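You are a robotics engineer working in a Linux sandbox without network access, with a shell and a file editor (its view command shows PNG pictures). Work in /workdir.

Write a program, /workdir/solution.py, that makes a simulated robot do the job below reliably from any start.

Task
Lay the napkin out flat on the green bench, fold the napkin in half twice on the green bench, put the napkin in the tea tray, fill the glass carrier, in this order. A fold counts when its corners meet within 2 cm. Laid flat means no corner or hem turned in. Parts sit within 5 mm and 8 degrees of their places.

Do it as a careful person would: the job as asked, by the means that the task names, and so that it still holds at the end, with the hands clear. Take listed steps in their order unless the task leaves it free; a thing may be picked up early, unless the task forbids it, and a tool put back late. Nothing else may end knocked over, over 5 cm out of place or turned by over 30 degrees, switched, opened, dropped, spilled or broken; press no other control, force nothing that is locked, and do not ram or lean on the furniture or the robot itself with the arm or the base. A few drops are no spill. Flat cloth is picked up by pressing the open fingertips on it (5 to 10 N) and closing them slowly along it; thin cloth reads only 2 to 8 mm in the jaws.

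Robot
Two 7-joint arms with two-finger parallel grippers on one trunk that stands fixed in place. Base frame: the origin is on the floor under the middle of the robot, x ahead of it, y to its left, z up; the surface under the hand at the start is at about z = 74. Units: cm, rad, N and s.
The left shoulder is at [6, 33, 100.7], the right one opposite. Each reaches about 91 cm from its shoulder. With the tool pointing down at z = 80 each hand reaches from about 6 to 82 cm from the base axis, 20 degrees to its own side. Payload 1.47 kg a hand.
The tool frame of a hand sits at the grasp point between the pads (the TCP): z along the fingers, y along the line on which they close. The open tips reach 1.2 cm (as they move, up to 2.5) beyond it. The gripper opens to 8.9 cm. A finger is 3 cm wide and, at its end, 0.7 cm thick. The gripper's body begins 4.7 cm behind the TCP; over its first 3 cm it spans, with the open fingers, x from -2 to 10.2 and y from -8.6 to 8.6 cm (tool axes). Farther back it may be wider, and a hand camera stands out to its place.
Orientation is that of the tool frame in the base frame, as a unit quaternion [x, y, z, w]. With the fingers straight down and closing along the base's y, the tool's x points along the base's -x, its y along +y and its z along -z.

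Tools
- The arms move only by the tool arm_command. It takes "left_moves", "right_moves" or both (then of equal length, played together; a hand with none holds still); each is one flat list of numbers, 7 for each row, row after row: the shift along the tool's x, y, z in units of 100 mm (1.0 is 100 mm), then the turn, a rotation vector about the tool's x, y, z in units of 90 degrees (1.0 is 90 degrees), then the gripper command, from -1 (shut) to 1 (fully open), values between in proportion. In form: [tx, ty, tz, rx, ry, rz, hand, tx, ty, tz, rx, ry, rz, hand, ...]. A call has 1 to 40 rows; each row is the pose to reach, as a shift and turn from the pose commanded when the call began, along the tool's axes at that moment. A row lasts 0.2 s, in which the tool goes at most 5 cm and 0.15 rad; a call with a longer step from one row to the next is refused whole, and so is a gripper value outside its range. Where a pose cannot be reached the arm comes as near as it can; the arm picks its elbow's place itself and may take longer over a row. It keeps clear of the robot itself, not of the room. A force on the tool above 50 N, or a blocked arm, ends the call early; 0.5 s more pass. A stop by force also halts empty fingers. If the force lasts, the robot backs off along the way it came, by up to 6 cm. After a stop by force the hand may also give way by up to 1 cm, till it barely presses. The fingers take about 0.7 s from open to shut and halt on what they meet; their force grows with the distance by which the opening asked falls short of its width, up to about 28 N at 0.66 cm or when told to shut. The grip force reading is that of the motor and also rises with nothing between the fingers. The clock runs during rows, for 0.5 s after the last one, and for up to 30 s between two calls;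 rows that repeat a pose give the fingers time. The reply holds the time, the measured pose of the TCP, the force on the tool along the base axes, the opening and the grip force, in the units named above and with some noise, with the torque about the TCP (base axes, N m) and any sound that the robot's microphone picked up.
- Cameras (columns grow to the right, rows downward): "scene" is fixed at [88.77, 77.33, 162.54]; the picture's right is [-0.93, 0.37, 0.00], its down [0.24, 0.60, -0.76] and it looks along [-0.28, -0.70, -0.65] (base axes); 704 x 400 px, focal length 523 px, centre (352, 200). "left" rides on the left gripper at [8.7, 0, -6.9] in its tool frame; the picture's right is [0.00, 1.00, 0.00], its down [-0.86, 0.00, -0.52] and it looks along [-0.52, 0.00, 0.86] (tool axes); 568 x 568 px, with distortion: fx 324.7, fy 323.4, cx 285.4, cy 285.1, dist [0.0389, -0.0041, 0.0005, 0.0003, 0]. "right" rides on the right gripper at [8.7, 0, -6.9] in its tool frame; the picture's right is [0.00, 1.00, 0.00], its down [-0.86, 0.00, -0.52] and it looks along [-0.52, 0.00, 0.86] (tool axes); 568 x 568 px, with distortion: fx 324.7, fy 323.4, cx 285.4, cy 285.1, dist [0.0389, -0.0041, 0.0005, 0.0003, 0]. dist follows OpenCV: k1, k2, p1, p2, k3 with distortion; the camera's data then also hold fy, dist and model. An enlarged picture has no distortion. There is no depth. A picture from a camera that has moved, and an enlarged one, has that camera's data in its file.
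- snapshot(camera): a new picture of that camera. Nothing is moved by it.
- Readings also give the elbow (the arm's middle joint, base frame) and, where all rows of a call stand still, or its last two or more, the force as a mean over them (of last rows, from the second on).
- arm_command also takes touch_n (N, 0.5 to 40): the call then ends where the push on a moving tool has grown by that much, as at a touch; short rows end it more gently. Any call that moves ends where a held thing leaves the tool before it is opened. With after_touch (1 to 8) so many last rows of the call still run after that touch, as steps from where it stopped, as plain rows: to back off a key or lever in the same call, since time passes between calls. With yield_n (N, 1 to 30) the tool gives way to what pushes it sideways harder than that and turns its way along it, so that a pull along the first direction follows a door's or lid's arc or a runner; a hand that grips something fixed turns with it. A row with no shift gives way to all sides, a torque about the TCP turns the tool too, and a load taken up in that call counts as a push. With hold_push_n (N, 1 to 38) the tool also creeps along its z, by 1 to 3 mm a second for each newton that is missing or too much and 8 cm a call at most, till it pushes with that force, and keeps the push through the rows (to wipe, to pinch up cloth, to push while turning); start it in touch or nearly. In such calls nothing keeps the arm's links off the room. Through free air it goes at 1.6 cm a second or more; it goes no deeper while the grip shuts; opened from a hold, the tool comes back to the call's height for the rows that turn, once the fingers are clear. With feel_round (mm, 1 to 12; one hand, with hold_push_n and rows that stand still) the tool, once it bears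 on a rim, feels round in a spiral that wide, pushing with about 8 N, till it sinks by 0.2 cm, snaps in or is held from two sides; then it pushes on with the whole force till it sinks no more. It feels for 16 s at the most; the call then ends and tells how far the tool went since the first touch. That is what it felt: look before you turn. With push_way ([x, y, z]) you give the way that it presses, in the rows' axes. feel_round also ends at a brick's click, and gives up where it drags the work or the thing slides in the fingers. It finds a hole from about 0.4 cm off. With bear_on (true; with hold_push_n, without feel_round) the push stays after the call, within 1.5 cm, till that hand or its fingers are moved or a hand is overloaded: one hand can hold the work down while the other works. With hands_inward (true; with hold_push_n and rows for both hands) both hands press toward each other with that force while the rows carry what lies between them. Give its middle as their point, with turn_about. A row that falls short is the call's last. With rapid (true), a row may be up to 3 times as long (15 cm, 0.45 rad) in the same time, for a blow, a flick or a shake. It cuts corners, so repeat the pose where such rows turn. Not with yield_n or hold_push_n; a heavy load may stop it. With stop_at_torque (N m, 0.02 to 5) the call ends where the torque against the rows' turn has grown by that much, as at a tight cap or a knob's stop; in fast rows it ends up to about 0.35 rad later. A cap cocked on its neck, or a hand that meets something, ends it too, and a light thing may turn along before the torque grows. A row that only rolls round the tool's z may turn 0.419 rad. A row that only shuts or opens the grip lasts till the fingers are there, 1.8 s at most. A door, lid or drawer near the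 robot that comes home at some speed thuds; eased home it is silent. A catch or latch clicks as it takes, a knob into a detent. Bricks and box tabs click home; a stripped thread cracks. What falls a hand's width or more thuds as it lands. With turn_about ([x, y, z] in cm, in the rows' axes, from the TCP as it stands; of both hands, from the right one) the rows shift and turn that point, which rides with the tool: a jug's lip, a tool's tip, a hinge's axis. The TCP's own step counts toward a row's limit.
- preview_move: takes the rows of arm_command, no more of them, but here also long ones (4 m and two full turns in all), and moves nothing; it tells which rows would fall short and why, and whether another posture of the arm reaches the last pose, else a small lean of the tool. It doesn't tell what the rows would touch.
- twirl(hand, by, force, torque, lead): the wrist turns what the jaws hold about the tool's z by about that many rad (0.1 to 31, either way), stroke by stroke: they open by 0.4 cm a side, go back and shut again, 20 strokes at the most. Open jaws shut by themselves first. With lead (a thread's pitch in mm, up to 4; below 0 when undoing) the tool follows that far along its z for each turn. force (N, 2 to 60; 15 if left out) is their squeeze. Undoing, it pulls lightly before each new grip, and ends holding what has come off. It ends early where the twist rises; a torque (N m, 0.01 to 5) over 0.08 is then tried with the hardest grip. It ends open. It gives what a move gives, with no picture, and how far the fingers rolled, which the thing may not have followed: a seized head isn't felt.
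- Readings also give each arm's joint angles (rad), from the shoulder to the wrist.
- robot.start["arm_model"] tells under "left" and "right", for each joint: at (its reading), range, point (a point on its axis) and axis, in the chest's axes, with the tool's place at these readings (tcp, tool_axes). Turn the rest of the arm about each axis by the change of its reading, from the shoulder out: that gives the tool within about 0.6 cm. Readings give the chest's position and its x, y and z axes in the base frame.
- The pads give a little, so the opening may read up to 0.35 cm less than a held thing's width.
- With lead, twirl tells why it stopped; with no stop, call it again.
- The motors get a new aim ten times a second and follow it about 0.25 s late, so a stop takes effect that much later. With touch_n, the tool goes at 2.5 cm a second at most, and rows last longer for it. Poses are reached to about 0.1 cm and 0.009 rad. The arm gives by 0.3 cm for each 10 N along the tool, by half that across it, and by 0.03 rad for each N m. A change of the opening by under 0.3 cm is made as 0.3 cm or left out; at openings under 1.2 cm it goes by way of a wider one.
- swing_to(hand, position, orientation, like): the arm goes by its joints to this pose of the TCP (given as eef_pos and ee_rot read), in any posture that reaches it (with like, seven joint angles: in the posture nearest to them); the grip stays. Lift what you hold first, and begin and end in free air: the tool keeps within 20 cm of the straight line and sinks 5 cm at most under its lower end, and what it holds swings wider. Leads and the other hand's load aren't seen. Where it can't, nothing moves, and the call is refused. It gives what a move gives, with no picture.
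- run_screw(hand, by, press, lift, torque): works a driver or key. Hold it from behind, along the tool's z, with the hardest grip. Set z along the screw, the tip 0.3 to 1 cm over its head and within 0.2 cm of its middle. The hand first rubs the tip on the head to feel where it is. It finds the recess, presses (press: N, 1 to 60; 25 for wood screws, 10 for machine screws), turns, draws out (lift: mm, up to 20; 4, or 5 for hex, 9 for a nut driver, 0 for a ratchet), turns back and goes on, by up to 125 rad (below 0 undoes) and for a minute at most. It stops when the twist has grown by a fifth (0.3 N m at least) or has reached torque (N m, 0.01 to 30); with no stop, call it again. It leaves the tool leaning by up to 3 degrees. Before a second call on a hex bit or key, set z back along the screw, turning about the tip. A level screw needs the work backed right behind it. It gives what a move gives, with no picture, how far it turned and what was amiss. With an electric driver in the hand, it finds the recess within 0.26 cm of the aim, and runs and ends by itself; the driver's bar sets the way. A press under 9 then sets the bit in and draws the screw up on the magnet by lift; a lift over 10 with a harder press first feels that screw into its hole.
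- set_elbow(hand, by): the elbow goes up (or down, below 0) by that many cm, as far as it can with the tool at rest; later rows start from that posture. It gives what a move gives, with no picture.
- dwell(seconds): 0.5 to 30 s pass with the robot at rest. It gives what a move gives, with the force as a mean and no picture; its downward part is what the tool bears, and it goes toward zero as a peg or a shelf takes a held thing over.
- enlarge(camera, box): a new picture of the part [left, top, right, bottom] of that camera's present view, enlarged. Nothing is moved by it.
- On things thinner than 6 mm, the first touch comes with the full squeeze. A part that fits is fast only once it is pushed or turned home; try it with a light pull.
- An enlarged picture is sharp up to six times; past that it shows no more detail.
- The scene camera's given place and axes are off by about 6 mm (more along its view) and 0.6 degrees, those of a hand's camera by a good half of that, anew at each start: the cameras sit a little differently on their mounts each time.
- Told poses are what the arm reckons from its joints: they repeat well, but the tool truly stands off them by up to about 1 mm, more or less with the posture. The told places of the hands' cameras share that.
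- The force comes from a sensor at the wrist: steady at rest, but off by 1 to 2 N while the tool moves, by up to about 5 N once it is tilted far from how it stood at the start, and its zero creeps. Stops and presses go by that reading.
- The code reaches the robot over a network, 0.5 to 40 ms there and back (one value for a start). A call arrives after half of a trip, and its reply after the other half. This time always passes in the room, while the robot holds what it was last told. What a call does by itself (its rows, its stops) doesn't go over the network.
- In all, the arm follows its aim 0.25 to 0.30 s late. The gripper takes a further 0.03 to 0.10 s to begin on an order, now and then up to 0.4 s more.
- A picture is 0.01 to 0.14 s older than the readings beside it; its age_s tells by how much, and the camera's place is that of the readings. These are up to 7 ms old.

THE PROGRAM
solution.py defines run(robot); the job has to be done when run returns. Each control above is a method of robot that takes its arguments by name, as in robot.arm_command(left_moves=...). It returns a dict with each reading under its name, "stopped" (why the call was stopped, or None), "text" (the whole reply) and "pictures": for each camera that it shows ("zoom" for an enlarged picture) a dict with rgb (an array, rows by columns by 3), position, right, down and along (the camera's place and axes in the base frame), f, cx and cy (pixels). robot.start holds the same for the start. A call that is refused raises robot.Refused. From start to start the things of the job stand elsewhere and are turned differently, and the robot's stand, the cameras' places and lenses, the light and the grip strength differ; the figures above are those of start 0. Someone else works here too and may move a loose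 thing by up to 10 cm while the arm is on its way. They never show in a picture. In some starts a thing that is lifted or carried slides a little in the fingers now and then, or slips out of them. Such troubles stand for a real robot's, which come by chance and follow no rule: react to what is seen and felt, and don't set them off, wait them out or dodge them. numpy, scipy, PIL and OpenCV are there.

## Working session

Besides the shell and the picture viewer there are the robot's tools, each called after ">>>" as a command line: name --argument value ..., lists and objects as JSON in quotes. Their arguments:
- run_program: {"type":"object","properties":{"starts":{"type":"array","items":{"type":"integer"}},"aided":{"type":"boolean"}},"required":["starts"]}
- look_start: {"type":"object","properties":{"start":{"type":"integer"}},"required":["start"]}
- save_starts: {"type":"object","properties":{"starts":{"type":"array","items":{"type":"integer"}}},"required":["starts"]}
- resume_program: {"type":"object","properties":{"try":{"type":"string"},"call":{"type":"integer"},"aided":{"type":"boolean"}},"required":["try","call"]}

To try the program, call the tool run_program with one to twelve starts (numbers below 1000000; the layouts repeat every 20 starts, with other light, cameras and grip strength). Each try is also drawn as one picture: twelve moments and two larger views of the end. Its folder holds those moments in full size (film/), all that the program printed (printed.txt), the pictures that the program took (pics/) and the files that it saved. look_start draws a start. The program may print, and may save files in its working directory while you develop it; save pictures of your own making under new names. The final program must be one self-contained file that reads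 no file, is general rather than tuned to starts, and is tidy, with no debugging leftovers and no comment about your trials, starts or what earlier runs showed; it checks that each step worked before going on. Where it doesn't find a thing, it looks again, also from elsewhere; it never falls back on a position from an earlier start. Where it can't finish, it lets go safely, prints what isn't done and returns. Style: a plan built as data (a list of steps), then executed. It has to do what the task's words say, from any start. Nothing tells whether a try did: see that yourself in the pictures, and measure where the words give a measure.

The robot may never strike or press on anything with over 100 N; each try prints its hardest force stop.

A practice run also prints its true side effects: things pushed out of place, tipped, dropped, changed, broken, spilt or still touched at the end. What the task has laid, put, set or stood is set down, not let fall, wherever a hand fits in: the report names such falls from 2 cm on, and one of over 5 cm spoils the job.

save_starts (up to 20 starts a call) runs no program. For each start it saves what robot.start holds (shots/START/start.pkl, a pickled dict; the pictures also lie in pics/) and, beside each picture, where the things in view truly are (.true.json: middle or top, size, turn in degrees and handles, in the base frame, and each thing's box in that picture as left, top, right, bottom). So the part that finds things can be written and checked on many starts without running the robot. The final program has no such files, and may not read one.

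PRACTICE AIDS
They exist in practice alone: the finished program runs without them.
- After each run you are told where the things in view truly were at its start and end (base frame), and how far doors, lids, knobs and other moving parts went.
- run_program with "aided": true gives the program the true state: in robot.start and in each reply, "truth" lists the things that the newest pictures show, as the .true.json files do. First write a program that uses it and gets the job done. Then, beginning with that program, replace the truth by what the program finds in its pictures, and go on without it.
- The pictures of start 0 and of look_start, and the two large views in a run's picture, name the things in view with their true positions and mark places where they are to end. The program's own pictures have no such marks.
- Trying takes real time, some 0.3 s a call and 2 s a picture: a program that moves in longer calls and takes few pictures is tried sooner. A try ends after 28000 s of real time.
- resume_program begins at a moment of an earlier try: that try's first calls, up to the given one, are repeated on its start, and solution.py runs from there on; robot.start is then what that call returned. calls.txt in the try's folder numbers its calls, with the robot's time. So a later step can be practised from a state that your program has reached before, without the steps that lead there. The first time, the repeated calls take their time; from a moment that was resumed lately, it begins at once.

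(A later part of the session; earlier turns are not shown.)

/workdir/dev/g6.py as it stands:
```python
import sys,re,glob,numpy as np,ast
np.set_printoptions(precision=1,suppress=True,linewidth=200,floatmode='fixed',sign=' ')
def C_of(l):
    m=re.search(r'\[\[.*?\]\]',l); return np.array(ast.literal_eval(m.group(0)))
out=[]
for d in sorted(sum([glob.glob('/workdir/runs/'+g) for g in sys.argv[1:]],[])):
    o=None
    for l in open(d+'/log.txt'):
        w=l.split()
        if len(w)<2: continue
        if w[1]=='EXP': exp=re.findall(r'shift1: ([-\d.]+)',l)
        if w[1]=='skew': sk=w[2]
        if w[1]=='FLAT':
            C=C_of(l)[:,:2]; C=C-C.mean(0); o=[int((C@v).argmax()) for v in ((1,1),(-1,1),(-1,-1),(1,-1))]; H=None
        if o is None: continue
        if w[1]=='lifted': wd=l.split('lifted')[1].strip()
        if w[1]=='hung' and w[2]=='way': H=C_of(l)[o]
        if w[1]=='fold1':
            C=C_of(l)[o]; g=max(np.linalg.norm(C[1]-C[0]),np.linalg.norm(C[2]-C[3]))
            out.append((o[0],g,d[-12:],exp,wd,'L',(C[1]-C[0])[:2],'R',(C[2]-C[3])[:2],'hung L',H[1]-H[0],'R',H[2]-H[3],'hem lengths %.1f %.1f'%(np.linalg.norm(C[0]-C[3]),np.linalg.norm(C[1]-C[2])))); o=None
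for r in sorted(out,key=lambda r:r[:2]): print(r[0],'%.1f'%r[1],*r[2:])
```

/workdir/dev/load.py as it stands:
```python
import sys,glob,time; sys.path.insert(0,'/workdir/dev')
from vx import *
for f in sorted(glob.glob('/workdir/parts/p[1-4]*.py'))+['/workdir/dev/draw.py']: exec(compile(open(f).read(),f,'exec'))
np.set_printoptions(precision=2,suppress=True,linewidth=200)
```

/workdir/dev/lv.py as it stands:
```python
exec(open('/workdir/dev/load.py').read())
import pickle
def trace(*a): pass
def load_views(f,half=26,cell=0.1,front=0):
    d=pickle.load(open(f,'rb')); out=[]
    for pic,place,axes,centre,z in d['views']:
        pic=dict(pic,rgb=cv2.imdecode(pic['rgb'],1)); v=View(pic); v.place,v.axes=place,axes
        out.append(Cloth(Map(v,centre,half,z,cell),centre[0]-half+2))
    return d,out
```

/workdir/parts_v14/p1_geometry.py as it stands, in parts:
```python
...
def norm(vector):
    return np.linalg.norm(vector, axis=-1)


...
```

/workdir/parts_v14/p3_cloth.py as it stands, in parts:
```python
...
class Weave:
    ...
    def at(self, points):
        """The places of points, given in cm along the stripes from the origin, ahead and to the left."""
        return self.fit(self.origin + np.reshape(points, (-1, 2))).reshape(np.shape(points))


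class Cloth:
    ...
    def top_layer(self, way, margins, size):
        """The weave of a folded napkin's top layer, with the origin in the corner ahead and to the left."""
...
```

```bash
cd /workdir && cat > dev/g7.py <<'EOF'
exec(open('/workdir/dev/lv.py').read())
np.set_printoptions(precision=1,suppress=True,linewidth=200,floatmode='fixed',sign=' ')
def local(w,pts):
    g=np.tile([-8.0,-8.0],(len(pts),1)); J=np.linalg.inv(w.at(np.array([[-7,-8],[-8,-7.]]))-w.at((-8,-8)))
    for _ in range(6): g=g+(pts-w.at(g))@J
    return g
seen=set(); out=[]
for f in sorted(glob.glob('/workdir/runs/*/views*_strip.pkl')):
    d=pickle.load(open(f,'rb')); key=d['own'].tobytes()
    if key in seen: continue
    seen.add(key)
    d,cs=load_views(f,24); C=d['own']; way=d['way']+180; m=d.get('margins'); S=np.array([16.4,33.5])
    if m is None:
        c=[(sum(norm(C[:,:2]-w.at(p)).min() for p in ((0,0),(0,-33.5))),m) for m in itertools.product((0.46,2.89),repeat=2) for c in cs[:1] if (w:=c.top_layer(way,np.array(m),S))]
        m=np.array(min(c)[1]) if c else np.array([.46,.46])
    V=[(c.outline,c.top_layer(way,m,S)) for c in cs]; V=[x for x in V if x[1]]
    if not V: print(f,'none',np.sort(norm(C[:,None]-C)[np.triu_indices(4,1)])[1]); continue
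    for side in (0,1):
        X=[];Ls=[]
        for o,w in V:
            u,v=local(w,o).T; L=local(w,C[:,:2])
            if side: v=-33.5-v; L[:,1]=-33.5-L[:,1]
            L=L[np.argsort(-L[:,1])[:2]]; Ls.append(L[np.argsort(norm(L))])
            X.append([u[v>-6].max(),v[u>-6].max(),-np.median(u[(v>-5)&(v<-1)&(u<-8)]),-(u+v).max()/1.414,len(w.found)])
        L=np.mean(Ls,0); out.append((norm(L[1]-L[0]),f[14:-10],side,L[0],L[1],np.mean(X,0)))
for r in sorted(out,key=lambda r:r[0]): print('%.1f'%r[0],*r[1:])
pickle.dump(out,open('/workdir/viz/stripfeat.pkl','wb'))
EOF
python3 dev/g7.py | sed 's/_start/ /; s/.views/ /'
```

```text
0.0 053 97 04 1 [-0.4 -0.6] [-0.4 -0.6] [ 0.0 -0.1 16.9  0.8 36.0]
0.0 053 100 01 1 [-0.1 -0.2] [-0.1 -0.2] [-0.0  0.4 16.8  0.2 36.0]
0.0 053 97 04 0 [-0.1  0.0] [-0.1  0.0] [ 0.0  0.7 16.9 -0.1 36.0]
0.0 076 139 03 1 [-0.4 -0.3] [-0.4 -0.3] [-0.2  0.1 16.8  0.7 36.0]
0.0 076 136 01 0 [-0.1 -0.0] [-0.1 -0.0] [ 0.0  0.6 16.9 -0.1 36.0]
0.0 053 81 01 1 [-0.4  0.1] [-0.3  0.1] [-0.0  0.5 16.9  0.0 36.0]
0.1 053 81 01 0 [-0.3 -0.2] [-0.4 -0.2] [ 0.0 -0.1 17.0  0.7 36.0]
0.1 076 122 01 0 [ 0.1 -0.7] [ 0.1 -0.8] [  0.1   0.0  16.9   0.5  37.0]
0.1 076 139 01 0 [-0.2 -0.4] [-0.1 -0.5] [ 0.1 -0.0 16.9  0.7 36.0]
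0.2 076 132 01 0 [ 0.0 -0.4] [ 0.0 -0.6] [-0.0  0.1 16.9  0.4 36.0]
0.2 076 139 03 0 [-0.3  0.1] [-0.3  0.3] [-0.1  0.5 16.8  0.1 36.0]
0.2 076 137 01 1 [-0.6 -0.3] [-0.5 -0.5] [  0.0   0.0  16.8   0.5  36.0]
0.2 076 122 02 1 [-0.3  0.0] [-0.4 -0.2] [-0.0  0.1 16.8  0.3 36.0]
0.3 076 140 01 0 [-0.1  0.0] [-0.3 -0.1] [-0.0  0.4 16.9  0.1 36.0]
0.3 076 140 01 1 [-0.2 -0.2] [-0.5 -0.2] [-0.1  0.0 16.9  0.8 36.0]
0.3 076 136 01 1 [-0.4 -0.2] [-0.7 -0.1] [-0.0  0.0 16.8  0.4 36.0]
0.3 076 137 01 0 [-0.4  0.1] [-0.3  0.4] [  0.0   0.6  16.8   0.1  36.0]
0.3 053 95 01 1 [-0.9 -0.3] [-1.0 -0.6] [-0.1  0.1 16.9  0.4 36.0]
0.3 076 129 02 1 [-0.0 -0.3] [ 0.3 -0.4] [ 0.2 -0.0 16.8  0.3 36.0]
0.3 053 100 01 0 [-0.1 -0.2] [-0.2 -0.5] [ 0.1 -0.1 16.9  0.6 36.0]
0.3 053 81 04 1 [-0.5 -0.0] [-0.6 -0.3] [-0.1  0.1 16.6  0.6 36.0]
0.4 074 117 01 1 [-0.3 -0.1] [-0.5 -0.4] [ 0.1 -0.1 17.1  0.6 37.5]
0.4 053 97 01 0 [-0.1 -0.3] [-0.5 -0.3] [ 0.1 -0.0 16.9  0.4 36.0]
0.4 053 99 01 0 [ 2.0 -0.2] [ 2.1  0.2] [ 2.4  0.2 14.6 -1.4 39.0]
0.4 074 106 01 1 [-0.5 -0.3] [-0.4 -0.7] [  0.0   0.0  16.9   0.7  41.5]
0.4 076 122 02 0 [-0.1 -0.0] [ 0.0 -0.4] [  0.1   0.2  17.0   0.3  36.0]
0.4 053 94 01 1 [-0.3 -0.3] [-0.7 -0.1] [  0.1   0.4  16.9   0.2  36.0]
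0.4 076 125 01 0 [ 0.1 -0.1] [-0.1 -0.5] [  0.1   0.1  17.0   0.5  36.0]
0.5 053 86 01 1 [ 0.4  0.1] [ 0.7 -0.3] [ 1.0 -0.0 16.0 -0.3 36.0]
0.5 053 97 01 1 [-0.2  0.1] [-0.2 -0.4] [-0.1  0.2 16.9  0.3 36.0]
0.6 076 131 01 1 [-0.6  0.1] [-0.5 -0.5] [  0.0   0.0  17.0   0.6  38.5]
0.7 053 84 01 0 [ 1.9  0.3] [ 2.3 -0.3] [ 2.3  0.5 14.6 -1.4 38.0]
0.7 074 106 03 1 [-0.1 -0.3] [ 0.2  0.4] [ 1.7  0.4 15.4 -0.3 38.0]
0.8 074 113 01 1 [-0.0 -0.0] [-0.8 -0.2] [-0.0 -0.0 17.0  0.5 36.0]
0.8 074 113 01 0 [-0.5  0.1] [ 0.2  0.6] [  0.2   0.5  16.4   0.3  36.0]
0.8 053 95 01 0 [-0.5  0.2] [-0.3  1.0] [ 0.0  1.0 16.9 -0.1 36.0]
0.9 074 103 02 0 [-0.4 -0.4] [-0.8  0.4] [  0.1   0.6  16.9   0.3  37.0]
0.9 053 82 01 0 [-0.4 -0.9] [-1.3 -0.9] [-0.1 -0.0 17.0  0.9 36.0]
0.9 053 81 04 0 [-0.3 -0.4] [-0.5  0.5] [  0.0   0.7  16.9   0.5  36.0]
0.9 074 106 01 0 [ 0.1  1.0] [ 0.3  1.9] [ 0.3  1.7 17.5 -0.8 41.5]
0.9 076 125 01 1 [-0.4  0.0] [-0.6  1.0] [  0.0   0.7  16.9   0.0  36.0]
1.0 076 134 01 1 [-0.2  0.1] [-1.1 -0.3] [ 0.1  0.5 16.8 -0.1 36.0]
1.0 074 103 02 1 [-0.2 -0.5] [-0.9 -1.2] [ 0.3 -0.2 16.8  0.7 37.0]
1.0 076 128 02 0 [-0.0 -0.0] [-0.9 -0.6] [  0.1   0.2  17.0   0.3  36.0]
1.0 076 139 01 1 [-0.2  0.0] [ 0.2 -0.9] [  0.1   0.4  16.8   0.1  36.0]
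1.1 053 86 01 0 [-0.2 -0.3] [ 0.8 -0.9] [ 1.2  0.3 15.9 -0.2 36.0]
1.1 053 94 01 0 [-0.2 -0.9] [-1.0 -0.2] [-0.1 -0.0 17.0  0.8 36.0]
1.1 074 107 01 1 [ 2.7 -1.4] [ 3.3 -0.4] [ 3.3 -0.0 13.6 -2.0 44.0]
1.1 076 129 01 1 [-0.5 -0.2] [-0.5 -1.3] [-0.1 -0.1 16.9  0.7 36.5]
1.1 076 132 01 1 [-0.5 -0.4] [-0.3  0.7] [-0.1  0.6 16.9  0.1 36.0]
1.3 076 134 01 0 [-0.5  0.2] [-1.1 -0.9] [  0.1   0.3  16.8   0.3  36.0]
1.3 076 128 01 0 [-0.3 -0.4] [-0.8  0.7] [-0.0  1.0 17.0  0.1 35.0]
1.5 076 131 01 0 [-0.2  0.2] [ 0.9  1.2] [ 1.1  2.7 16.9 -1.6 38.5]
1.7 074 107 01 0 [ 2.0  1.1] [ 2.4 -0.5] [ 3.2  1.1 14.7 -2.0 44.0]
1.7 074 117 01 0 [ 0.2  0.9] [-1.5  0.2] [ 0.1  0.5 17.1 -0.2 37.5]
1.9 074 103 01 1 [-0.2 -0.6] [ 0.5 -2.3] [ 1.2 -0.2 17.6  0.6 39.5]
1.9 074 120 02 0 [-0.4 -0.9] [-1.3 -2.5] [ 0.7 -0.8 16.6  1.3 36.5]
2.0 074 105 01 1 [-0.5 -0.2] [-1.4 -2.0] [-0.0 -0.4 15.9  1.1 43.5]
2.0 076 128 02 1 [-0.4  0.2] [ 1.2  1.3] [ 1.7  1.4 16.3 -1.8 36.0]
2.0 074 106 03 0 [-0.3 -0.1] [ 1.6 -0.5] [ 2.3  0.1 16.2 -0.6 38.0]
2.3 053 84 01 1 [-0.5  0.2] [ 1.8 -0.1] [ 2.3  0.1 14.4 -0.9 38.0]
2.3 074 103 01 0 [-0.1 -0.3] [-1.6  1.5] [  0.2   1.4  17.0   0.1  39.5]
2.5 074 105 01 0 [-0.0  0.2] [-1.1  2.5] [ 0.1  2.0 18.1 -0.6 43.5]
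2.5 076 129 01 0 [-0.8 -0.3] [-3.1  0.7] [-0.2  0.8 17.2  0.7 36.5]
2.7 053 99 01 1 [-0.6  0.1] [ 2.0 -0.5] [ 2.4  0.0 14.7 -0.9 39.0]
2.7 053 82 01 1 [-0.3 -0.6] [-3.0 -0.1] [-0.1  0.1 16.9  0.6 36.0]
2.7 076 129 02 0 [-0.3 -0.5] [-2.8  0.6] [  0.2   0.7  16.9   0.1  36.0]
2.8 074 108 01 1 [ 0.4  0.9] [-2.1 -0.4] [ 0.6  0.9 16.9 -0.8 35.0]
3.1 074 120 01 0 [-1.2 -0.2] [ 1.9  0.3] [ 2.4  0.1 15.1 -1.2 35.5]
3.2 074 120 01 1 [-0.2 -0.5] [ 3.1 -0.2] [ 3.2  0.1 15.1 -1.9 35.5]
3.4 074 120 03 1 [-0.4 -0.5] [ 2.7 -1.9] [ 3.0  0.2 15.4 -0.6 36.0]
3.4 076 128 01 1 [ 1.2 -1.4] [-0.4 -4.5] [ 1.7 -0.7 15.4  0.1 35.0]
3.6 074 120 03 0 [ 0.1 -0.8] [-3.1  0.8] [  0.4   0.8  16.9   0.7  36.0]
3.9 076 122 01 1 [-0.3  0.3] [-2.7  3.4] [-0.1  3.3 16.7 -0.6 37.0]
5.9 074 108 01 0 [ 2.0 -0.0] [-3.9 -0.6] [ 2.0  0.5 15.8 -0.6 35.0]
6.2 074 120 02 1 [-0.3 -0.5] [-6.3  0.6] [  0.1   0.3  15.9   0.4  36.5]
```

```bash
cd /workdir && python3 dev/s2.py '076*'; grep -B12 "FLAT" runs/076_start129/log.txt | grep -E "weave|worst|FLAT" | cut -c1-200; ls runs/076_start129/ | tr '\n' ' '
```

```text
076_start122 [[[43.3,]!! [[[31.86,]!! [0.17]85:any kite [0.43]102:hem0 [0.95]e0.2? SQ [0.97]e2.1 UNR [0.99]e-0.0 s0.3 k-1.3 SH [0.98]e-0.1 s0.4 k0.3 
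 181 FLAT fold1=3.58 
 216 UNFOLD strip 216:hem-2 [0.99]e0.0 SQ [1.0]e-0.1 s0.4 k-0.9 SH [0.98]e-0.0 s0.3 k0.5 
 283 FLAT fold1=0.41 fold2=3.85
076_start125 [[34.56,]!! [[[42.64,]
 74 MOVED chai glass [60.8, 28.0, 78.0]1 call 37 !! [0.17]91:any kite [0.39]110:any180 kite [0.52]121:any180 [0.8]150:hem0 [0.96]e1.4 UNR [0.98]e0.1 SQ [1.0]e-0.1 s0.4 k-0.3 
 218 FLAT fold1=0.91 fold2=3.59 
 290 UNFOLD stack 302:hem0 !! kite [0.29][0.29]326:any kite [0.42]345:any0 [0.45]373:hem180 [0.89]404:hem0 miss[0.03,0.16][0.89]419:hem0 miss[0.0][0.88]
 433 FAIL the napkin did not come to lie flat 
076_start127 [[27.97,]!! [[[27.87,]!! [0.17]81:any kite [0.52]101:any180 kite [0.47]121:any180 [0.85]151:hem0 [0.85]160:hem0 [0.99]e0.2 SQ [0.99]e-0.0 s0.4 k1.4 SH [0.97]e-0.1 232:hem0 [0.98]e0.0 SQ [1.0]e0.1 s0.4 k1.1 SH [0.98]e0.0 302:hem180 miss[0.16,0.0][0.96]317:hem0 [0.98]e0.2 SQ [0.98]e0.1 355:hem0 [0.98]e0.1 SQ [0.98]e-0.0 s0.4 k0.8 SH [0.96]e0.0 422:hem180 miss[0.05,0.16][0.94]
 436 FAIL the napkin did not come to lie flat 
076_start128 [[[36.14,]!! [[[26.56,]
 73 MOVED chai glass [48.6, 32.2, 78.0]0 call 37 !! 
 92 MOVED glass carrier [52.5, 9.1, 80.7]0 call 44 [0.17]105:any kite [0.45]122:hem180 [0.48]132:hem180 miss[0.17,0.0][0.46]146:hem180 [0.99]e0.2 SQ [1.0]e0.1 s0.3 k-1.2 SH [0.98]e0.0 s0.3 k0.2 
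 212 FLAT fold1=3.58 
 250 UNFOLD strip [0.5]251:any0 [0.36]279:hem180 [0.36]291:hem180 [0.46]322:any0 [0.67]347:hem180 [0.95]e1.0 UNR [0.96]e0.5 SQ [0.98]e-0.2 s0.4 k-0.4 
 409 FLAT fold1=1.94 fold2=2.19 !! tray=2.91
076_start129 [[37.57,]!! [[[25.73,]
 75 MOVED chai glass [48.1, 26.5, 78.0]0 call 38 !! 
 95 MOVED glass carrier [51.3, 5.2, 80.7]0 call 44 [0.17]108:any kite [0.54]129:any180 kite [0.56]140:hem180 [0.96]e0.1 SQ [0.99]e0.0 ASIDE [0.99]e0.1 s0.3 k0.5 
 222 FLAT fold1=2.49 
 260 UNFOLD strip 260:hem0 [0.96]e1.1 UNR [0.99]e0.8 SQ [0.99]e0.7 s0.7 k0.2 
 328 FLAT fold1=2.89 fold2=4.57
076_start131 [[49.02,]!! [[[36.46,]
 75 MOVED chai glass [58.6, 26.3, 78.0]0 call 37 !! 
 96 MOVED glass carrier [61.1, 11.7, 80.7]0 call 43 [0.17]107:any kite [0.45]124:any0 kite [0.34]136:hem180 [0.99]e-0.1 SQ [1.0]e-0.0 s0.3 k0.3 
 194 FLAT fold1=1.36 fold2=2.74 tray=2.4 
 298 UNFOLD stack fold2=2.62 339:hem0 [0.78]368:hem180 [0.95]e1.1 UNR [0.97]e1.9 UNR [0.93]424:hem180 [0.85]
 453 FAIL the napkin did not come to lie flat 
076_start132 [[46.79,]!! [[[46.85,]
 89 MOVED chai glass [47.0, 33.3, 78.0]0 call 45 !! 
 107 MOVED glass carrier [61.1, 13.8, 80.7]0 call 51 [0.17]116:any kite [0.46]134:any180 kite [0.49]144:any180 [0.78]170:hem0 [0.96]e2.2 UNR [0.95]e2.2 UNR [0.93]e0.5 ASIDE [0.96][0.96]e-0.1 ASIDE [0.98]e0.7 SQ [0.99]e-0.1 s0.3 k-0.4 
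 298 FLAT fold1=1.27 fold2=1.71 tray=1.91
076_start134 [[29.68,]!! [[[29.49,]
 73 MOVED chai glass [45.6, 26.7, 78.0]0 call 39 !! [0.17]88:any kite [0.48]108:any178 kite [0.49]118:any178 [0.83]147:hem178 [0.86]175:hem178 [0.89]e1.0? UNR [0.92]e2.5? UNR [0.92]230:any-2 [0.45]267:hem178 [0.95]e0.8 ASIDE [0.98]e0.2 SQ [0.99]e0.3 s0.3 k1.3 SH [0.98]e0.4 s0.4 k-0.4 
 365 FLAT fold1=1.32 fold2=3.38
076_start136 [[[36.96,]!! [[[48.43,]
 93 MOVED chai glass [60.5, 27.2, 78.0]0 call 48 !! [0.17]108:any kite [0.58]124:hem172 [0.98]e1.9 UNR [0.98]160:hem-8 miss[0.04,0.19][0.93]177:hem-8 [0.99]e-0.0 SQ [1.0]e0.5 s0.5 k0.9 SH [0.99][0.99]e0.3 s0.4 k-0.1 
 245 FLAT fold1=0.73 fold2=3.72 
 322 UNFOLD stack miss[0.08]342:hem-8 [0.63][0.63]372:hem172 [0.95]e1.7 UNR [0.97]e1.8 UNR [0.97]e1.8 UNR! 429:hem172 miss[0.08,0.15][0.94]
 442 FAIL the napkin did not come to lie flat 
076_start137 [[[40.33,]!! [[[31.81,]
 74 MOVED chai glass [46.0, 38.3, 78.0]0 call 37 !! 
 94 MOVED glass carrier [53.9, 14.8, 80.7]0 call 43 [0.17]106:any kite [0.37]125:any178 kite [0.5]136:hem178 !! miss[0.0][0.49]148:hem178 [1.0]e0.1 SQ [1.0]e-0.0 s0.3 k0.9 SH [0.99]e0.0 s0.4 k-0.5 
 212 FLAT fold1=0.46 !! fold2=2.61 tray=2.26 
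 320 UNFOLD stack fold2=2.01 miss[0.0]372:hem-2 [0.93]e2.4 UNR [0.95]e0.9 UNR [0.97]e0.0 SQ 
 433 FAIL the napkin did not come to lie flat 
076_start139 [[[41.09,]!! [[[31.86,]
 75 MOVED chai glass [51.7, 11.4, 78.0]0 call 37 !! [0.17]92:any kite [0.46]110:hem180 [0.39]140:any0 [0.92]167:hem180 [0.95]e0.7 SQ [0.98]e0.2 s0.5 k-0.2 
 205 FLAT fold1=0.98 fold2=8.6 
 284 UNFOLD stack miss[0.0]302:hem0 [0.91]e2.6 UNR !! [0.99]e0.4 SQ [0.99]e0.3 s0.4 k1.1 SH [1.0]e0.2 s0.3 k-0.2 
 386 FLAT fold1=0.5 !! fold2=8.46
076_start140 [[[46.27,]
 85 MOVED chai glass [46.3, 23.5, 78.0]0 call 45 !! [[[37.04,]
 114 MOVED chai glass [57.1, 26.3, 78.0]0 call 55 !! [0.17]128:any kite [0.45]146:any180 kite [0.54]157:any180 [0.72]182:hem0 [0.97]212:hem0 [0.96]232:hem180 miss[0.15,0.0][0.93]245:hem0 !! [0.9]258:hem180 [0.91]270:hem0 [0.98]e1.1 UNR [0.99]e0.4 SQ [1.0]e0.4 s0.4 k0.7 SH [0.99]e0.4 s0.4 k-0.3 
 352 FLAT fold1=0.32 fold2=1.4 tray=12.25
222 worst [34.29 -3.4] 0.05 True
222 weave 100 area 0.98 corners [0.05 -0.36 -0.15 -0.42] hems [0.27 0.34 0.28 0.24]
222 weave 100 area 0.98 corners [0.05 -0.36 -0.15 -0.42] hems [0.27 0.34 0.28 0.24]
222 FLAT 0 [[34.6, -3.8, 75.4], [30.5, -36.7, 74.1], [63.5, -40.1, 74.5], [66.3, -6.7, 74.7]]
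328 worst [31.23 -6.11] 0.72 True
328 weave 99 area 0.99 corners [0.72 -0.31 -0.25 -0.48] hems [0.28 0.31 0.31 0.37]
328 weave 99 area 0.99 corners [0.72 -0.31 -0.25 -0.48] hems [0.28 0.31 0.31 0.37]
328 FLAT 0 [[32.5, -5.9, 75.1], [32.1, -39.7, 74.1], [65.9, -38.3, 74.4], [64.4, -4.9, 74.1]]
calls.txt d01_top.jpg d02_aim.jpg d03_top.jpg d04_top.jpg d05_aim.jpg d06_top.jpg d07_top.jpg d08_top.jpg d09_both.jpg d10_both.jpg d11_both.jpg d12_both.jpg d13_fold1.jpg d14_top.jpg d15_top.jpg d16_top.jpg d17_both.jpg d18_both.jpg d19_both.jpg d20_both.jpg d21_fold1.jpg d22_both.jpg d23_both.jpg d24_fold2.jpg film film.png log.txt moves.txt pics printed.txt solution.py views01_strip.pkl views02_strip.pkl views03_stack.pkl 
```

```bash
cd /workdir && sed -e "s/C=C_of(l)\[:,:2\]; C=C-C.mean(0); o=\(.*\); H=None/Z=C_of(l)[:,2]-74.1; C=C_of(l)[:,:2]; C=C-C.mean(0); o=\1; H=None; Z=Z[o]/" -e "s/'hung L',H\[1\]-H\[0\],'R',H\[2\]-H\[3\],/'z fl nl nr fr',Z,/" -e "s/r\[:2\]/r[1]/" dev/g6.py > dev/g8.py; python3 dev/g8.py '053*' '074*' '076*' | cut -c1-130
```

```text
3 0.3 076_start140 ['0.25'] [0.2, 0.2] L [ 0.2  0.2] R [-0.3  0.0] z fl nl nr fr [ 0.0  0.0  0.0  0.0] hem lengths 33.7 33.9
2 0.4 076_start122 ['0.25'] [0.2, 0.2] L [-0.1  0.4] R [ 0.1 -0.2] z fl nl nr fr [ 0.0  0.0  0.0  0.0] hem lengths 33.3 33.9
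3 0.5 076_start137 ['0.25'] [0.2, 0.2] L [ 0.1  0.3] R [ 0.1  0.2] z fl nl nr fr [ 0.1  0.0  0.0  0.0] hem lengths 33.8 33.9
3 0.5 076_start139 ['0.25'] [0.2, 0.2] L [ 0.0  0.2] R [-0.3 -0.4] z fl nl nr fr [ 0.0  0.0  0.1  0.0] hem lengths 33.4 34.0
2 0.5 /053_start97 ['0.0'] [0.18, 0.18] L [-0.4  0.0] R [ 0.0 -0.5] z fl nl nr fr [ 0.0  0.0  0.0  0.0] hem lengths 33.5 34.0
2 0.6 053_start100 ['0.0'] [0.21, 0.21] L [-0.1 -0.3] R [-0.2 -0.6] z fl nl nr fr [ 0.0  0.0  0.0  0.0] hem lengths 33.4 33.7
3 0.7 076_start136 ['0.25'] [0.19, 0.19] L [ 0.2  0.7] R [ 0.3  0.0] z fl nl nr fr [ 0.0  0.0  0.0  0.2] hem lengths 33.0 33.7
3 0.7 /053_start97 ['0.0'] [0.18, 0.18] L [ 0.2  0.7] R [ 0.0  0.0] z fl nl nr fr [ 0.0  0.0  0.0  0.0] hem lengths 32.9 33.6
3 0.8 074_start106 ['0.6'] [0.2, 0.2] L [ 0.1  0.8] R [ 0.1  0.4] z fl nl nr fr [ 0.0  0.0  0.0  0.0] hem lengths 33.8 34.2
3 0.8 /053_start95 ['0.0'] [0.2, 0.2] L [ 0.2  0.8] R [-0.1  0.3] z fl nl nr fr [ 0.3  0.0  0.0  0.1] hem lengths 33.3 33.8
3 0.8 074_start113 ['0.3'] [0.2, 0.2] L [ 0.6  0.6] R [-0.8  0.1] z fl nl nr fr [ 0.0  0.0  0.0  0.0] hem lengths 33.6 34.0
2 0.9 076_start125 ['0.25'] [0.19, 0.19] L [-0.2 -0.4] R [-0.1 -0.9] z fl nl nr fr [ 0.0  0.0  0.0  0.0] hem lengths 33.5 34.0
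3 0.9 /053_start81 ['0.0'] [0.2, 0.2] L [-0.3  0.8] R [-0.1  0.3] z fl nl nr fr [ 0.2  0.0  0.0  0.1] hem lengths 33.4 33.9
2 0.9 /053_start81 ['0.0'] [0.2, 0.2] L [-0.1  0.0] R [ 0.1 -0.9] z fl nl nr fr [ 0.0  0.0  0.0  0.2] hem lengths 33.1 34.1
2 1.0 076_start139 ['0.25'] [0.2, 0.2] L [-0.1  0.1] R [-0.4 -0.9] z fl nl nr fr [ 0.0  0.0  0.0  0.1] hem lengths 32.7 33.7
1 1.1 074_start103 ['0.3'] [0.2, 0.2] L [-0.3  0.8] R [-0.7  0.8] z fl nl nr fr [ 0.5  0.0  0.7  0.0] hem lengths 33.6 33.6
2 1.1 /053_start94 ['0.0'] [0.2, 0.2] L [-0.8  0.7] R [-0.4 -0.1] z fl nl nr fr [ 0.4  0.6  0.0  0.1] hem lengths 32.7 33.5
2 1.3 076_start132 ['0.25'] [0.19, 0.19] L [ 0.0 -0.2] R [ 0.2 -1.1] z fl nl nr fr [ 0.4  0.0  0.0  0.6] hem lengths 33.1 34.0
1 1.3 076_start134 ['0.25'] [0.19, 0.19] L [ 0.6  1.1] R [-0.9  0.5] z fl nl nr fr [ 0.0  0.0  0.0  0.1] hem lengths 33.2 33.8
3 1.4 076_start131 ['0.25'] [0.16, 0.2] L [ 0.9  1.0] R [ 0.1  0.6] z fl nl nr fr [ 0.3  0.0  0.0  0.0] hem lengths 33.5 33.9
0 1.4 /053_start86 ['0.0'] [0.2, 0.2] L [-0.9  0.4] R [-0.3 -0.4] z fl nl nr fr [ 1.1  0.0  0.0  0.0] hem lengths 33.0 33.8
3 1.6 074_start107 ['0.3'] [0.17, 0.2] L [-0.6  1.5] R [-0.5  1.0] z fl nl nr fr [ 0.3  0.1  0.3  0.4] hem lengths 33.5 34.0
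3 1.7 074_start117 ['0.3'] [0.16, 0.2] L [ 1.5  0.7] R [-0.2  0.3] z fl nl nr fr [ 0.1  0.0  0.0  0.0] hem lengths 33.6 34.0
2 1.9 076_start128 ['0.25'] [0.2, 0.2] L [-0.8 -0.6] R [ 1.6 -1.1] z fl nl nr fr [ 0.1  0.0  0.0  0.0] hem lengths 33.5 34.0
1 2.0 074_start106 ['0.6'] [0.2, 0.2] L [ 1.9 -0.5] R [ 0.4 -0.7] z fl nl nr fr [ 0.0  0.7  0.0  0.0] hem lengths 33.6 33.7
3 2.3 /053_start84 ['0.0'] [0.2, 0.2] L [-0.4  0.6] R [-2.3  0.1] z fl nl nr fr [ 0.0  0.0  0.0  0.0] hem lengths 33.3 34.1
1 2.3 074_start103 ['0.6'] [0.16, 0.2] L [-1.4  1.8] R [ 0.5  1.7] z fl nl nr fr [ 0.5  0.0  0.7  0.0] hem lengths 33.5 33.6
3 2.5 074_start105 ['0.6'] [0.16, 0.2] L [-1.2  2.1] R [-0.7  1.8] z fl nl nr fr [ 0.1  0.0  0.4  0.1] hem lengths 33.9 34.1
3 2.5 076_start129 ['0.25'] [0.15, 0.2] L [-2.3  0.9] R [ 0.0  1.1] z fl nl nr fr [ 0.6  1.3  0.0  0.4] hem lengths 33.5 33.3
3 2.7 /053_start99 ['0.0'] [0.19, 0.19] L [-0.1 -0.4] R [-2.6 -0.7] z fl nl nr fr [ 0.1  0.0  0.0  0.3] hem lengths 33.6 34.0
2 2.8 /053_start82 ['0.0'] [0.19, 0.19] L [-0.9 -0.1] R [-2.7 -0.4] z fl nl nr fr [ 0.4  0.6  1.3  0.3] hem lengths 33.1 33.3
3 2.9 076_start129 ['0.25'] [0.2, 0.2] L [-2.5  0.8] R [ 0.3  0.1] z fl nl nr fr [ 0.0  1.0  0.0  0.3] hem lengths 33.2 34.0
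0 3.1 074_start120 ['0.6'] [0.16, 0.19] L [-2.7  1.6] R [ 2.8  1.2] z fl nl nr fr [ 0.1  0.3  0.2  0.9] hem lengths 31.7 32.1
1 3.2 074_start120 ['0.6'] [0.19, 0.19] L [ 3.0  0.7] R [ 3.1 -0.3] z fl nl nr fr [ 0.3  0.1  0.2  0.1] hem lengths 32.9 33.9
2 3.6 076_start128 ['0.25'] [0.2, 0.2] L [-0.5  1.2] R [ 1.6 -3.2] z fl nl nr fr [ 0.0  0.0  0.0  0.0] hem lengths 29.7 34.0
2 3.6 076_start122 ['0.25'] [0.2, 0.2] L [ 0.0  0.1] R [-2.2 -2.8] z fl nl nr fr [ 0.0  0.0  0.0  0.0] hem lengths 30.9 34.0
3 5.8 074_start108 ['0.3'] [0.15, 0.19] L [ 5.4  2.0] R [ 2.4 -0.9] z fl nl nr fr [ 0.7  0.0  0.0  0.9] hem lengths 31.5 34.1
1 6.2 074_start120 ['0.6'] [0.19, 0.13] L [ 0.7  1.8] R [-5.9 -1.9] z fl nl nr fr [ 1.1  0.3  0.1  0.0] hem lengths 30.7 33.9
```

```bash
cd /workdir; ls; wc -l parts/*.py; cat parts/p9_fold.py
```

```text
dev
parts
parts_v1
parts_v10
parts_v11
parts_v12
parts_v13
parts_v14
parts_v3
parts_v4
parts_v5
parts_v6
parts_v7
parts_v8
parts_v9
pics
runs
shots
solution.py
start0
viz
    90 parts/p1_geometry.py
    90 parts/p2_view.py
   239 parts/p3_cloth.py
   160 parts/p4_things.py
   341 parts/p5_arms.py
   190 parts/p6_bench.py
   192 parts/p7_pinch.py
   365 parts/p8_napkin.py
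   212 parts/p9_fold.py
   173 parts/pa_glasses.py
    64 parts/pb_plan.py
  2116 total
# ---------------------------------------------------------------- folding the napkin and moving it
RUN = 23.0                          # length of the drag that lays a fold down
FOLD_PINCH, GATHER = 3.6, 6.8       # openings of the jaws for the first fold and for the second
LEAD = (0.25, 0.0)                  # how far beyond the middle line the fingers take the napkin for them
STRIP, STACK = (16.4, NAPKIN), (16.3, 16.3)     # sizes of the top layer after them


def are_workable(poses):
    return all(within_reach(*entry) for entry in poses.items()) and gap_between(poses) > 2.0


class Folder:
    """Folds the napkin by lifting it at its middle line and drawing it down with both halves trailing."""

    def __init__(self, arms, bench, spreader):
        self.arms, self.bench, self.spreader, self.fingers = arms, bench, spreader, spreader.fingers
        self.way = None             # heading from the napkin's middle to its newest fold
        self.margins = None         # those of the weave at the far left corner, which stays on top
        self.seen = None            # the newest views of the folded napkin

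    def take(self, holds, pinch):
        if not self.fingers.approach(holds):
            raise Failure("the hands did not get over the napkin")
        if len(pinch(holds)) < len(holds):
            raise Failure("the pinch did not take")

    def carry(self, *stops, **options):
        if self.arms.move(*stops, **options) or not all(self.arms.holds(hand) for hand in HANDS if hand in stops[0]):
            raise Failure("the napkin slipped from the fingers or caught on something")

    def drape_poses(self, holds, middle, way, height, trail=0.0):
        """The poses of two hands that hold a fold across a way, with its middle at a place and height."""
        left, right = (holds[hand].pose.tip[:2] for hand in HANDS)
        turn = wrap(way - 90 - heading(left - right), 180)
        half = norm(left - right) / 2 * unit(heading(left - right) + turn)
        return {hand: tips_pose(hand, middle + SIDE[hand] * half, height, hold.pose.yaw + turn, 0.0,
                                turned(hold.pose.lean, turn) - trail * hold.trail * unit(way))
                for hand, hold in holds.items()}

    def runway(self, holds, wish, way, width):
        """The place nearest to a wish at which a drag along a way can end, with room for cloth and hands."""
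        posts, pleat = self.bench.posts(), holds["left"].pleat
        axes, best = unit(way + np.array([0, 90])), (np.inf, None)
        for shift in sorted(itertools.product(np.arange(-8, 9), np.arange(-3, 3.1, 0.5)), key=norm):
            end = wish + shift @ axes
            local = np.abs((posts[:, :2] - end) @ axes.T + ((RUN - pleat) / 2, 0)) - ((RUN + pleat) / 2 + 1, width / 2)
            room = (norm(np.maximum(local, 0)) + np.minimum(local.max(1), 0) - posts[:, 2]).min()
            cost = 0.2 * norm(shift) + max(0.0, 1.0 - room)
            if cost >= best[0]:
                continue
            low = [self.drape_poses(holds, end + ahead * unit(way), way, 0.4) for ahead in (-4, 0, pleat + 0.5)]
            room = min(clearance(pose.but(grip=3.0), posts) for stop in low for pose in stop.values())
            low.append(self.drape_poses(holds, end, way, 0.4, 1))
            room = min(room, *(clearance(pose, posts) for pose in low[-1].values()))
            cost += 4 * max(0.0, 0.9 - room)
            high = self.drape_poses(holds, end - RUN * unit(way), way, NAPKIN / 2 - pleat + 3)
            if cost < best[0] and room > 0.2 and all(map(are_workable, low + [high])):
                best = (cost, end)
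        trace("   runway", best, wish)  # DBG
        return best[1]

    def drape(self, holds, end, way):
        """Let the napkin hang from its pleats, then draw it down toward end, flat enough to sweep the hems back."""
        arms, pleat = self.arms, holds["left"].pleat
        left, right = (holds[hand].pose.tip[:2] for hand in HANDS)
        hang = NAPKIN / 2 - pleat
        swing = wrap(heading(left - right) + 90 - way, 180)
        self.carry(*(self.drape_poses(holds, between((left + right) / 2, end - RUN * unit(way), share),
                                      way + (1 - share) * swing, height)
                     for share, height in ((0, 7), (0.4, hang), (1, hang + 3))), step=3.5)
        arms.reading = arms.robot.dwell(seconds=1.0)
        trace_gaps("   hung way %.0f" % way)  # DBG
        self.carry(*(self.drape_poses(holds, end - rest * unit(way), way, height, trail) for rest, height, trail
                     in ((RUN - 1, hang + 1.2, 0), (12, hang - 2.3, 0), (2, 1.6, 1), (0, 0.4, 1))), step=2.0)
        trace_gaps("   landed")  # DBG
        self.lay_over(self.drape_poses(holds, end, way, 0.4), way, pleat)
        self.way, self.bench.napkin = way, end - (NAPKIN / 4 - pleat) * unit(way)

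    def lay_over(self, poses, way, pleat):
        """Open the jaws a little, push the standing pleats over forward and press them down."""
        def shifted(ahead, up):
            return {hand: tips_pose(hand, pose.tip[:2] + ahead * unit(way), 0.35 + up, pose.yaw, 3.0, pose.lean)
                    for hand, pose in poses.items()}

        ajar = {hand: self.arms.pose(hand).but(grip=1.6).over(0.3) for hand in HANDS}
        self.arms.move({**ajar, "rows": 3}, shifted(0, 0.1), shifted(0.5, 0.6 * pleat),
                       shifted(1.5 + 0.6 * pleat, 0.45 * pleat), shifted(1.5 + 0.7 * pleat, 0.1), step=0.9)
        self.arms.move(shifted(1.5 + 0.7 * pleat, 5.0))
        self.arms.withdraw()

    def fold_once(self):
        weaves = [cloth.weave for cloth in self.bench.see_both_ways(44, BENCH + 0.2) if cloth.weave]
        trace("   weaves", [(len(w.found), w.margins, w.at((0, 0))) for w in weaves])  # DBG
        if not weaves:
            raise Failure("the napkin does not lie smooth")
        self.margins = weaves[0].margins
        centre, turn = self.bench.free_spot()
        for inside in (2.5, 3.5, 4.5):
            holds = {}
            for hand in HANDS:
                points = [(ahead + LEAD[0], SIDE[hand] * (NAPKIN / 2 - inside)) for ahead in (-3, 0, 3)]
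                near, middle, far = np.mean([weave.at(points) for weave in weaves], 0)
                holds[hand] = self.fingers.pressing(hand, middle, heading(far - near) + 180 - 90 * SIDE[hand],
                                                    FOLD_PINCH, play=0.0)
            if None not in holds.values():
                end = self.runway(holds, centre - 14 * unit(turn), turn + 180, NAPKIN)
                if end is not None:
                    self.take(holds, self.fingers.pinch)
                    return self.drape(holds, end, turn + 180)
        raise Failure("there is no room for the first fold")

    def fold_again(self):
        ends = np.mean([cloth.ends_of_side(self.way + 180) for cloth in self.seen], 0)
        turn = heading(ends[1] - ends[0]) % 360 + 90
        inside = ends.mean(0) + 8 * unit(turn) + LEAD[1] * unit(turn - 90)
        at_fold, at_hems = (inside + np.mean([cloth.depth(inside, way) for cloth in self.seen]) * unit(way)
                            for way in (turn, turn + 180))
        trace("   sides", ends.tolist(), at_fold, at_hems, turn)  # DBG
        for lean in (28, 31, 34):
            holds = {"left": self.fingers.pressing("left", at_fold - 2.4 * unit(turn), turn - 180, GATHER, [lean], 0),
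                     "right": self.fingers.pressing("right", at_hems + 1.2 * unit(turn), turn, GATHER, [0], 0)}
            if None not in holds.values() and are_workable({hand: hold.pose for hand, hold in holds.items()}):
                middle, way = np.mean([hold.pose.tip[:2] for hold in holds.values()], 0), turn + 90
                holds["right"].trail = 45.0
                end = self.runway(holds, middle + 7 * unit(way), way, NAPKIN / 2 + 2)
                if end is not None:
                    self.take(holds, self.fingers.gather)
                    return self.drape(holds, end, way)
        raise Failure("there is no room for the second fold")

    def frame(self, way):
        return [np.mean(values, 0) for values in zip(*(cloth.frame(way) for cloth in self.seen))]

    def shift(self, goal, square_to):
        """Gather the folded napkin beside its fold, draw it down at a goal and smooth it there."""
        arms, floor = self.arms, self.bench.surface(goal) - BENCH
        middle, turn, size = self.frame(self.way)
        offset = (size[0] / 2 - 1.6 - OPEN / 2) * unit(turn) + 2.0 * unit(turn + 90)
        hold = self.fingers.pressing("right", middle + offset, turn - 90, OPEN, play=0.0)
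        if hold is None:
            raise Failure("there is no room to take the folded napkin")
        hold.way = turn     # the finger nearer to the corners stays where it is, so that they stay together
        self.take({"right": hold}, self.fingers.gather)
        swing = wrap(square_to - turn, 90)
        start, way = arms.pose("right"), turn + swing
        end = goal + turned(offset, swing) - (hold.pleat - 1) * unit(way)

        def at(ahead, height, grip=0.0):
            xy = end + (ahead + grip / 2) * unit(way)
            return {"right": tips_pose("right", xy, floor + height, hold.pose.yaw + swing, grip)}

        self.carry(*({"right": start.but(xy=start.xy - back * unit(turn)).over(height)}
                     for back, height in ((2, 4), (4, 10.5))), step=2.0)
        trace_gaps("   up")  # DBG
        # The tray's rim sweeps the hanging corners back, and the step back at the end turns the fold forward.
        first, *rest = [at(-18, 10), at(-13, 7.5), at(-9, 6.5), at(-3.5, 4.9)] if floor else [at(-9, 10), at(-3.5, 5.6)]
        self.carry(first, step=3.0)
        self.carry(*rest, at(1, 2.2), at(0, 0.7), step=1.2)
        trace_gaps("   landed %s" % arms.force("right"))  # DBG
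        arms.move(*({**at(0, height - 0.15, share * OPEN), "rows": 2}
                    for share, height in ((0, 0.4), (0.25, 0.1), (0.5, 0), (0.75, 0), (1, 0), (1, 0))))
        trace("   ironed", arms.force("right"), arms.pose("right").z)  # DBG
        arms.move({"right": arms.pose("right").raised(5)}, step=2.0)
        self.way, self.bench.napkin = way, goal

    def put_in_tray(self):
        self.shift(self.bench.tray[:2], self.bench.tray[2])

    def top_layer(self, way, size, points):
        """The places of points of the top layer, given from its far left corner; None if that isn't smooth."""
        weaves = [cloth.top_layer(way, self.margins, np.array(size)) for cloth in self.seen]
        return np.mean([weave.at(points) for weave in weaves if weave], 0) if any(weaves) else None

    def look_at_strip(self):
        self.seen = self.bench.see_both_ways(43, BENCH + 0.4)
        dump_views("strip", self.seen, self.way, self.margins)  # DBG
        trace_fold("fold1", self.seen[0], self.way)  # DBG

    def look_at_stack(self):
        z = self.bench.surface(self.bench.napkin) + 0.5
        self.seen = self.bench.see_both_ways(32, z, 4 * unit(self.way + 135))
        dump_views("stack" if z < BENCH + 0.7 else "tray", self.seen, self.way, self.margins)  # DBG
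        trace_fold("fold2" if z < BENCH + 0.7 else "tray", self.seen[0], self.way)  # DBG

    def check_strip(self):
        self.look_at_strip()
        return "its corners do not meet" if np.abs(self.frame(self.way)[2] - (17.0, 33.7)).max() > 1.3 else None

    def check_stack(self):
        self.look_at_stack()
        return "its corners do not meet" if np.abs(self.frame(self.way)[2] - 17.2).max() > 1.5 else None

    def open_strip(self):
        turn = self.frame(self.way + 180)[1]
        corners = self.top_layer(turn, STRIP, [(0, 0), (0, -NAPKIN)])
        if corners is not None:
            self.spreader.unfold(self.seen[0], Tip(corners[0], (turn + 180, turn + 270), match=1.0, shared=1),
                                 Tip(corners[1], (turn + 90, turn + 180), match=1.0, shared=0))

    def open_stack(self):
        if self.bench.surface(self.bench.napkin) > BENCH:
            self.shift(*self.bench.free_spot())
            self.look_at_stack()
        middle, turn, size = self.frame(self.way + 90)
        axes, outer = unit(turn + np.array([0, 90])), self.seen[0].ends_of_side(turn)[1]
        top = self.top_layer(turn, STACK, (0, 0))
        if top is None or norm(top - outer) > 3:
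            top = outer - (0.8, 1.2) @ axes
        upper, other = (Tip(xy, (turn + 180, turn + 270), match=1.0, shared=0) for xy in (top, outer - (0.8, 0.8) @ axes))
        self.spreader.unfold(self.seen[0], upper, other, middle - 11 * axes[1])
```

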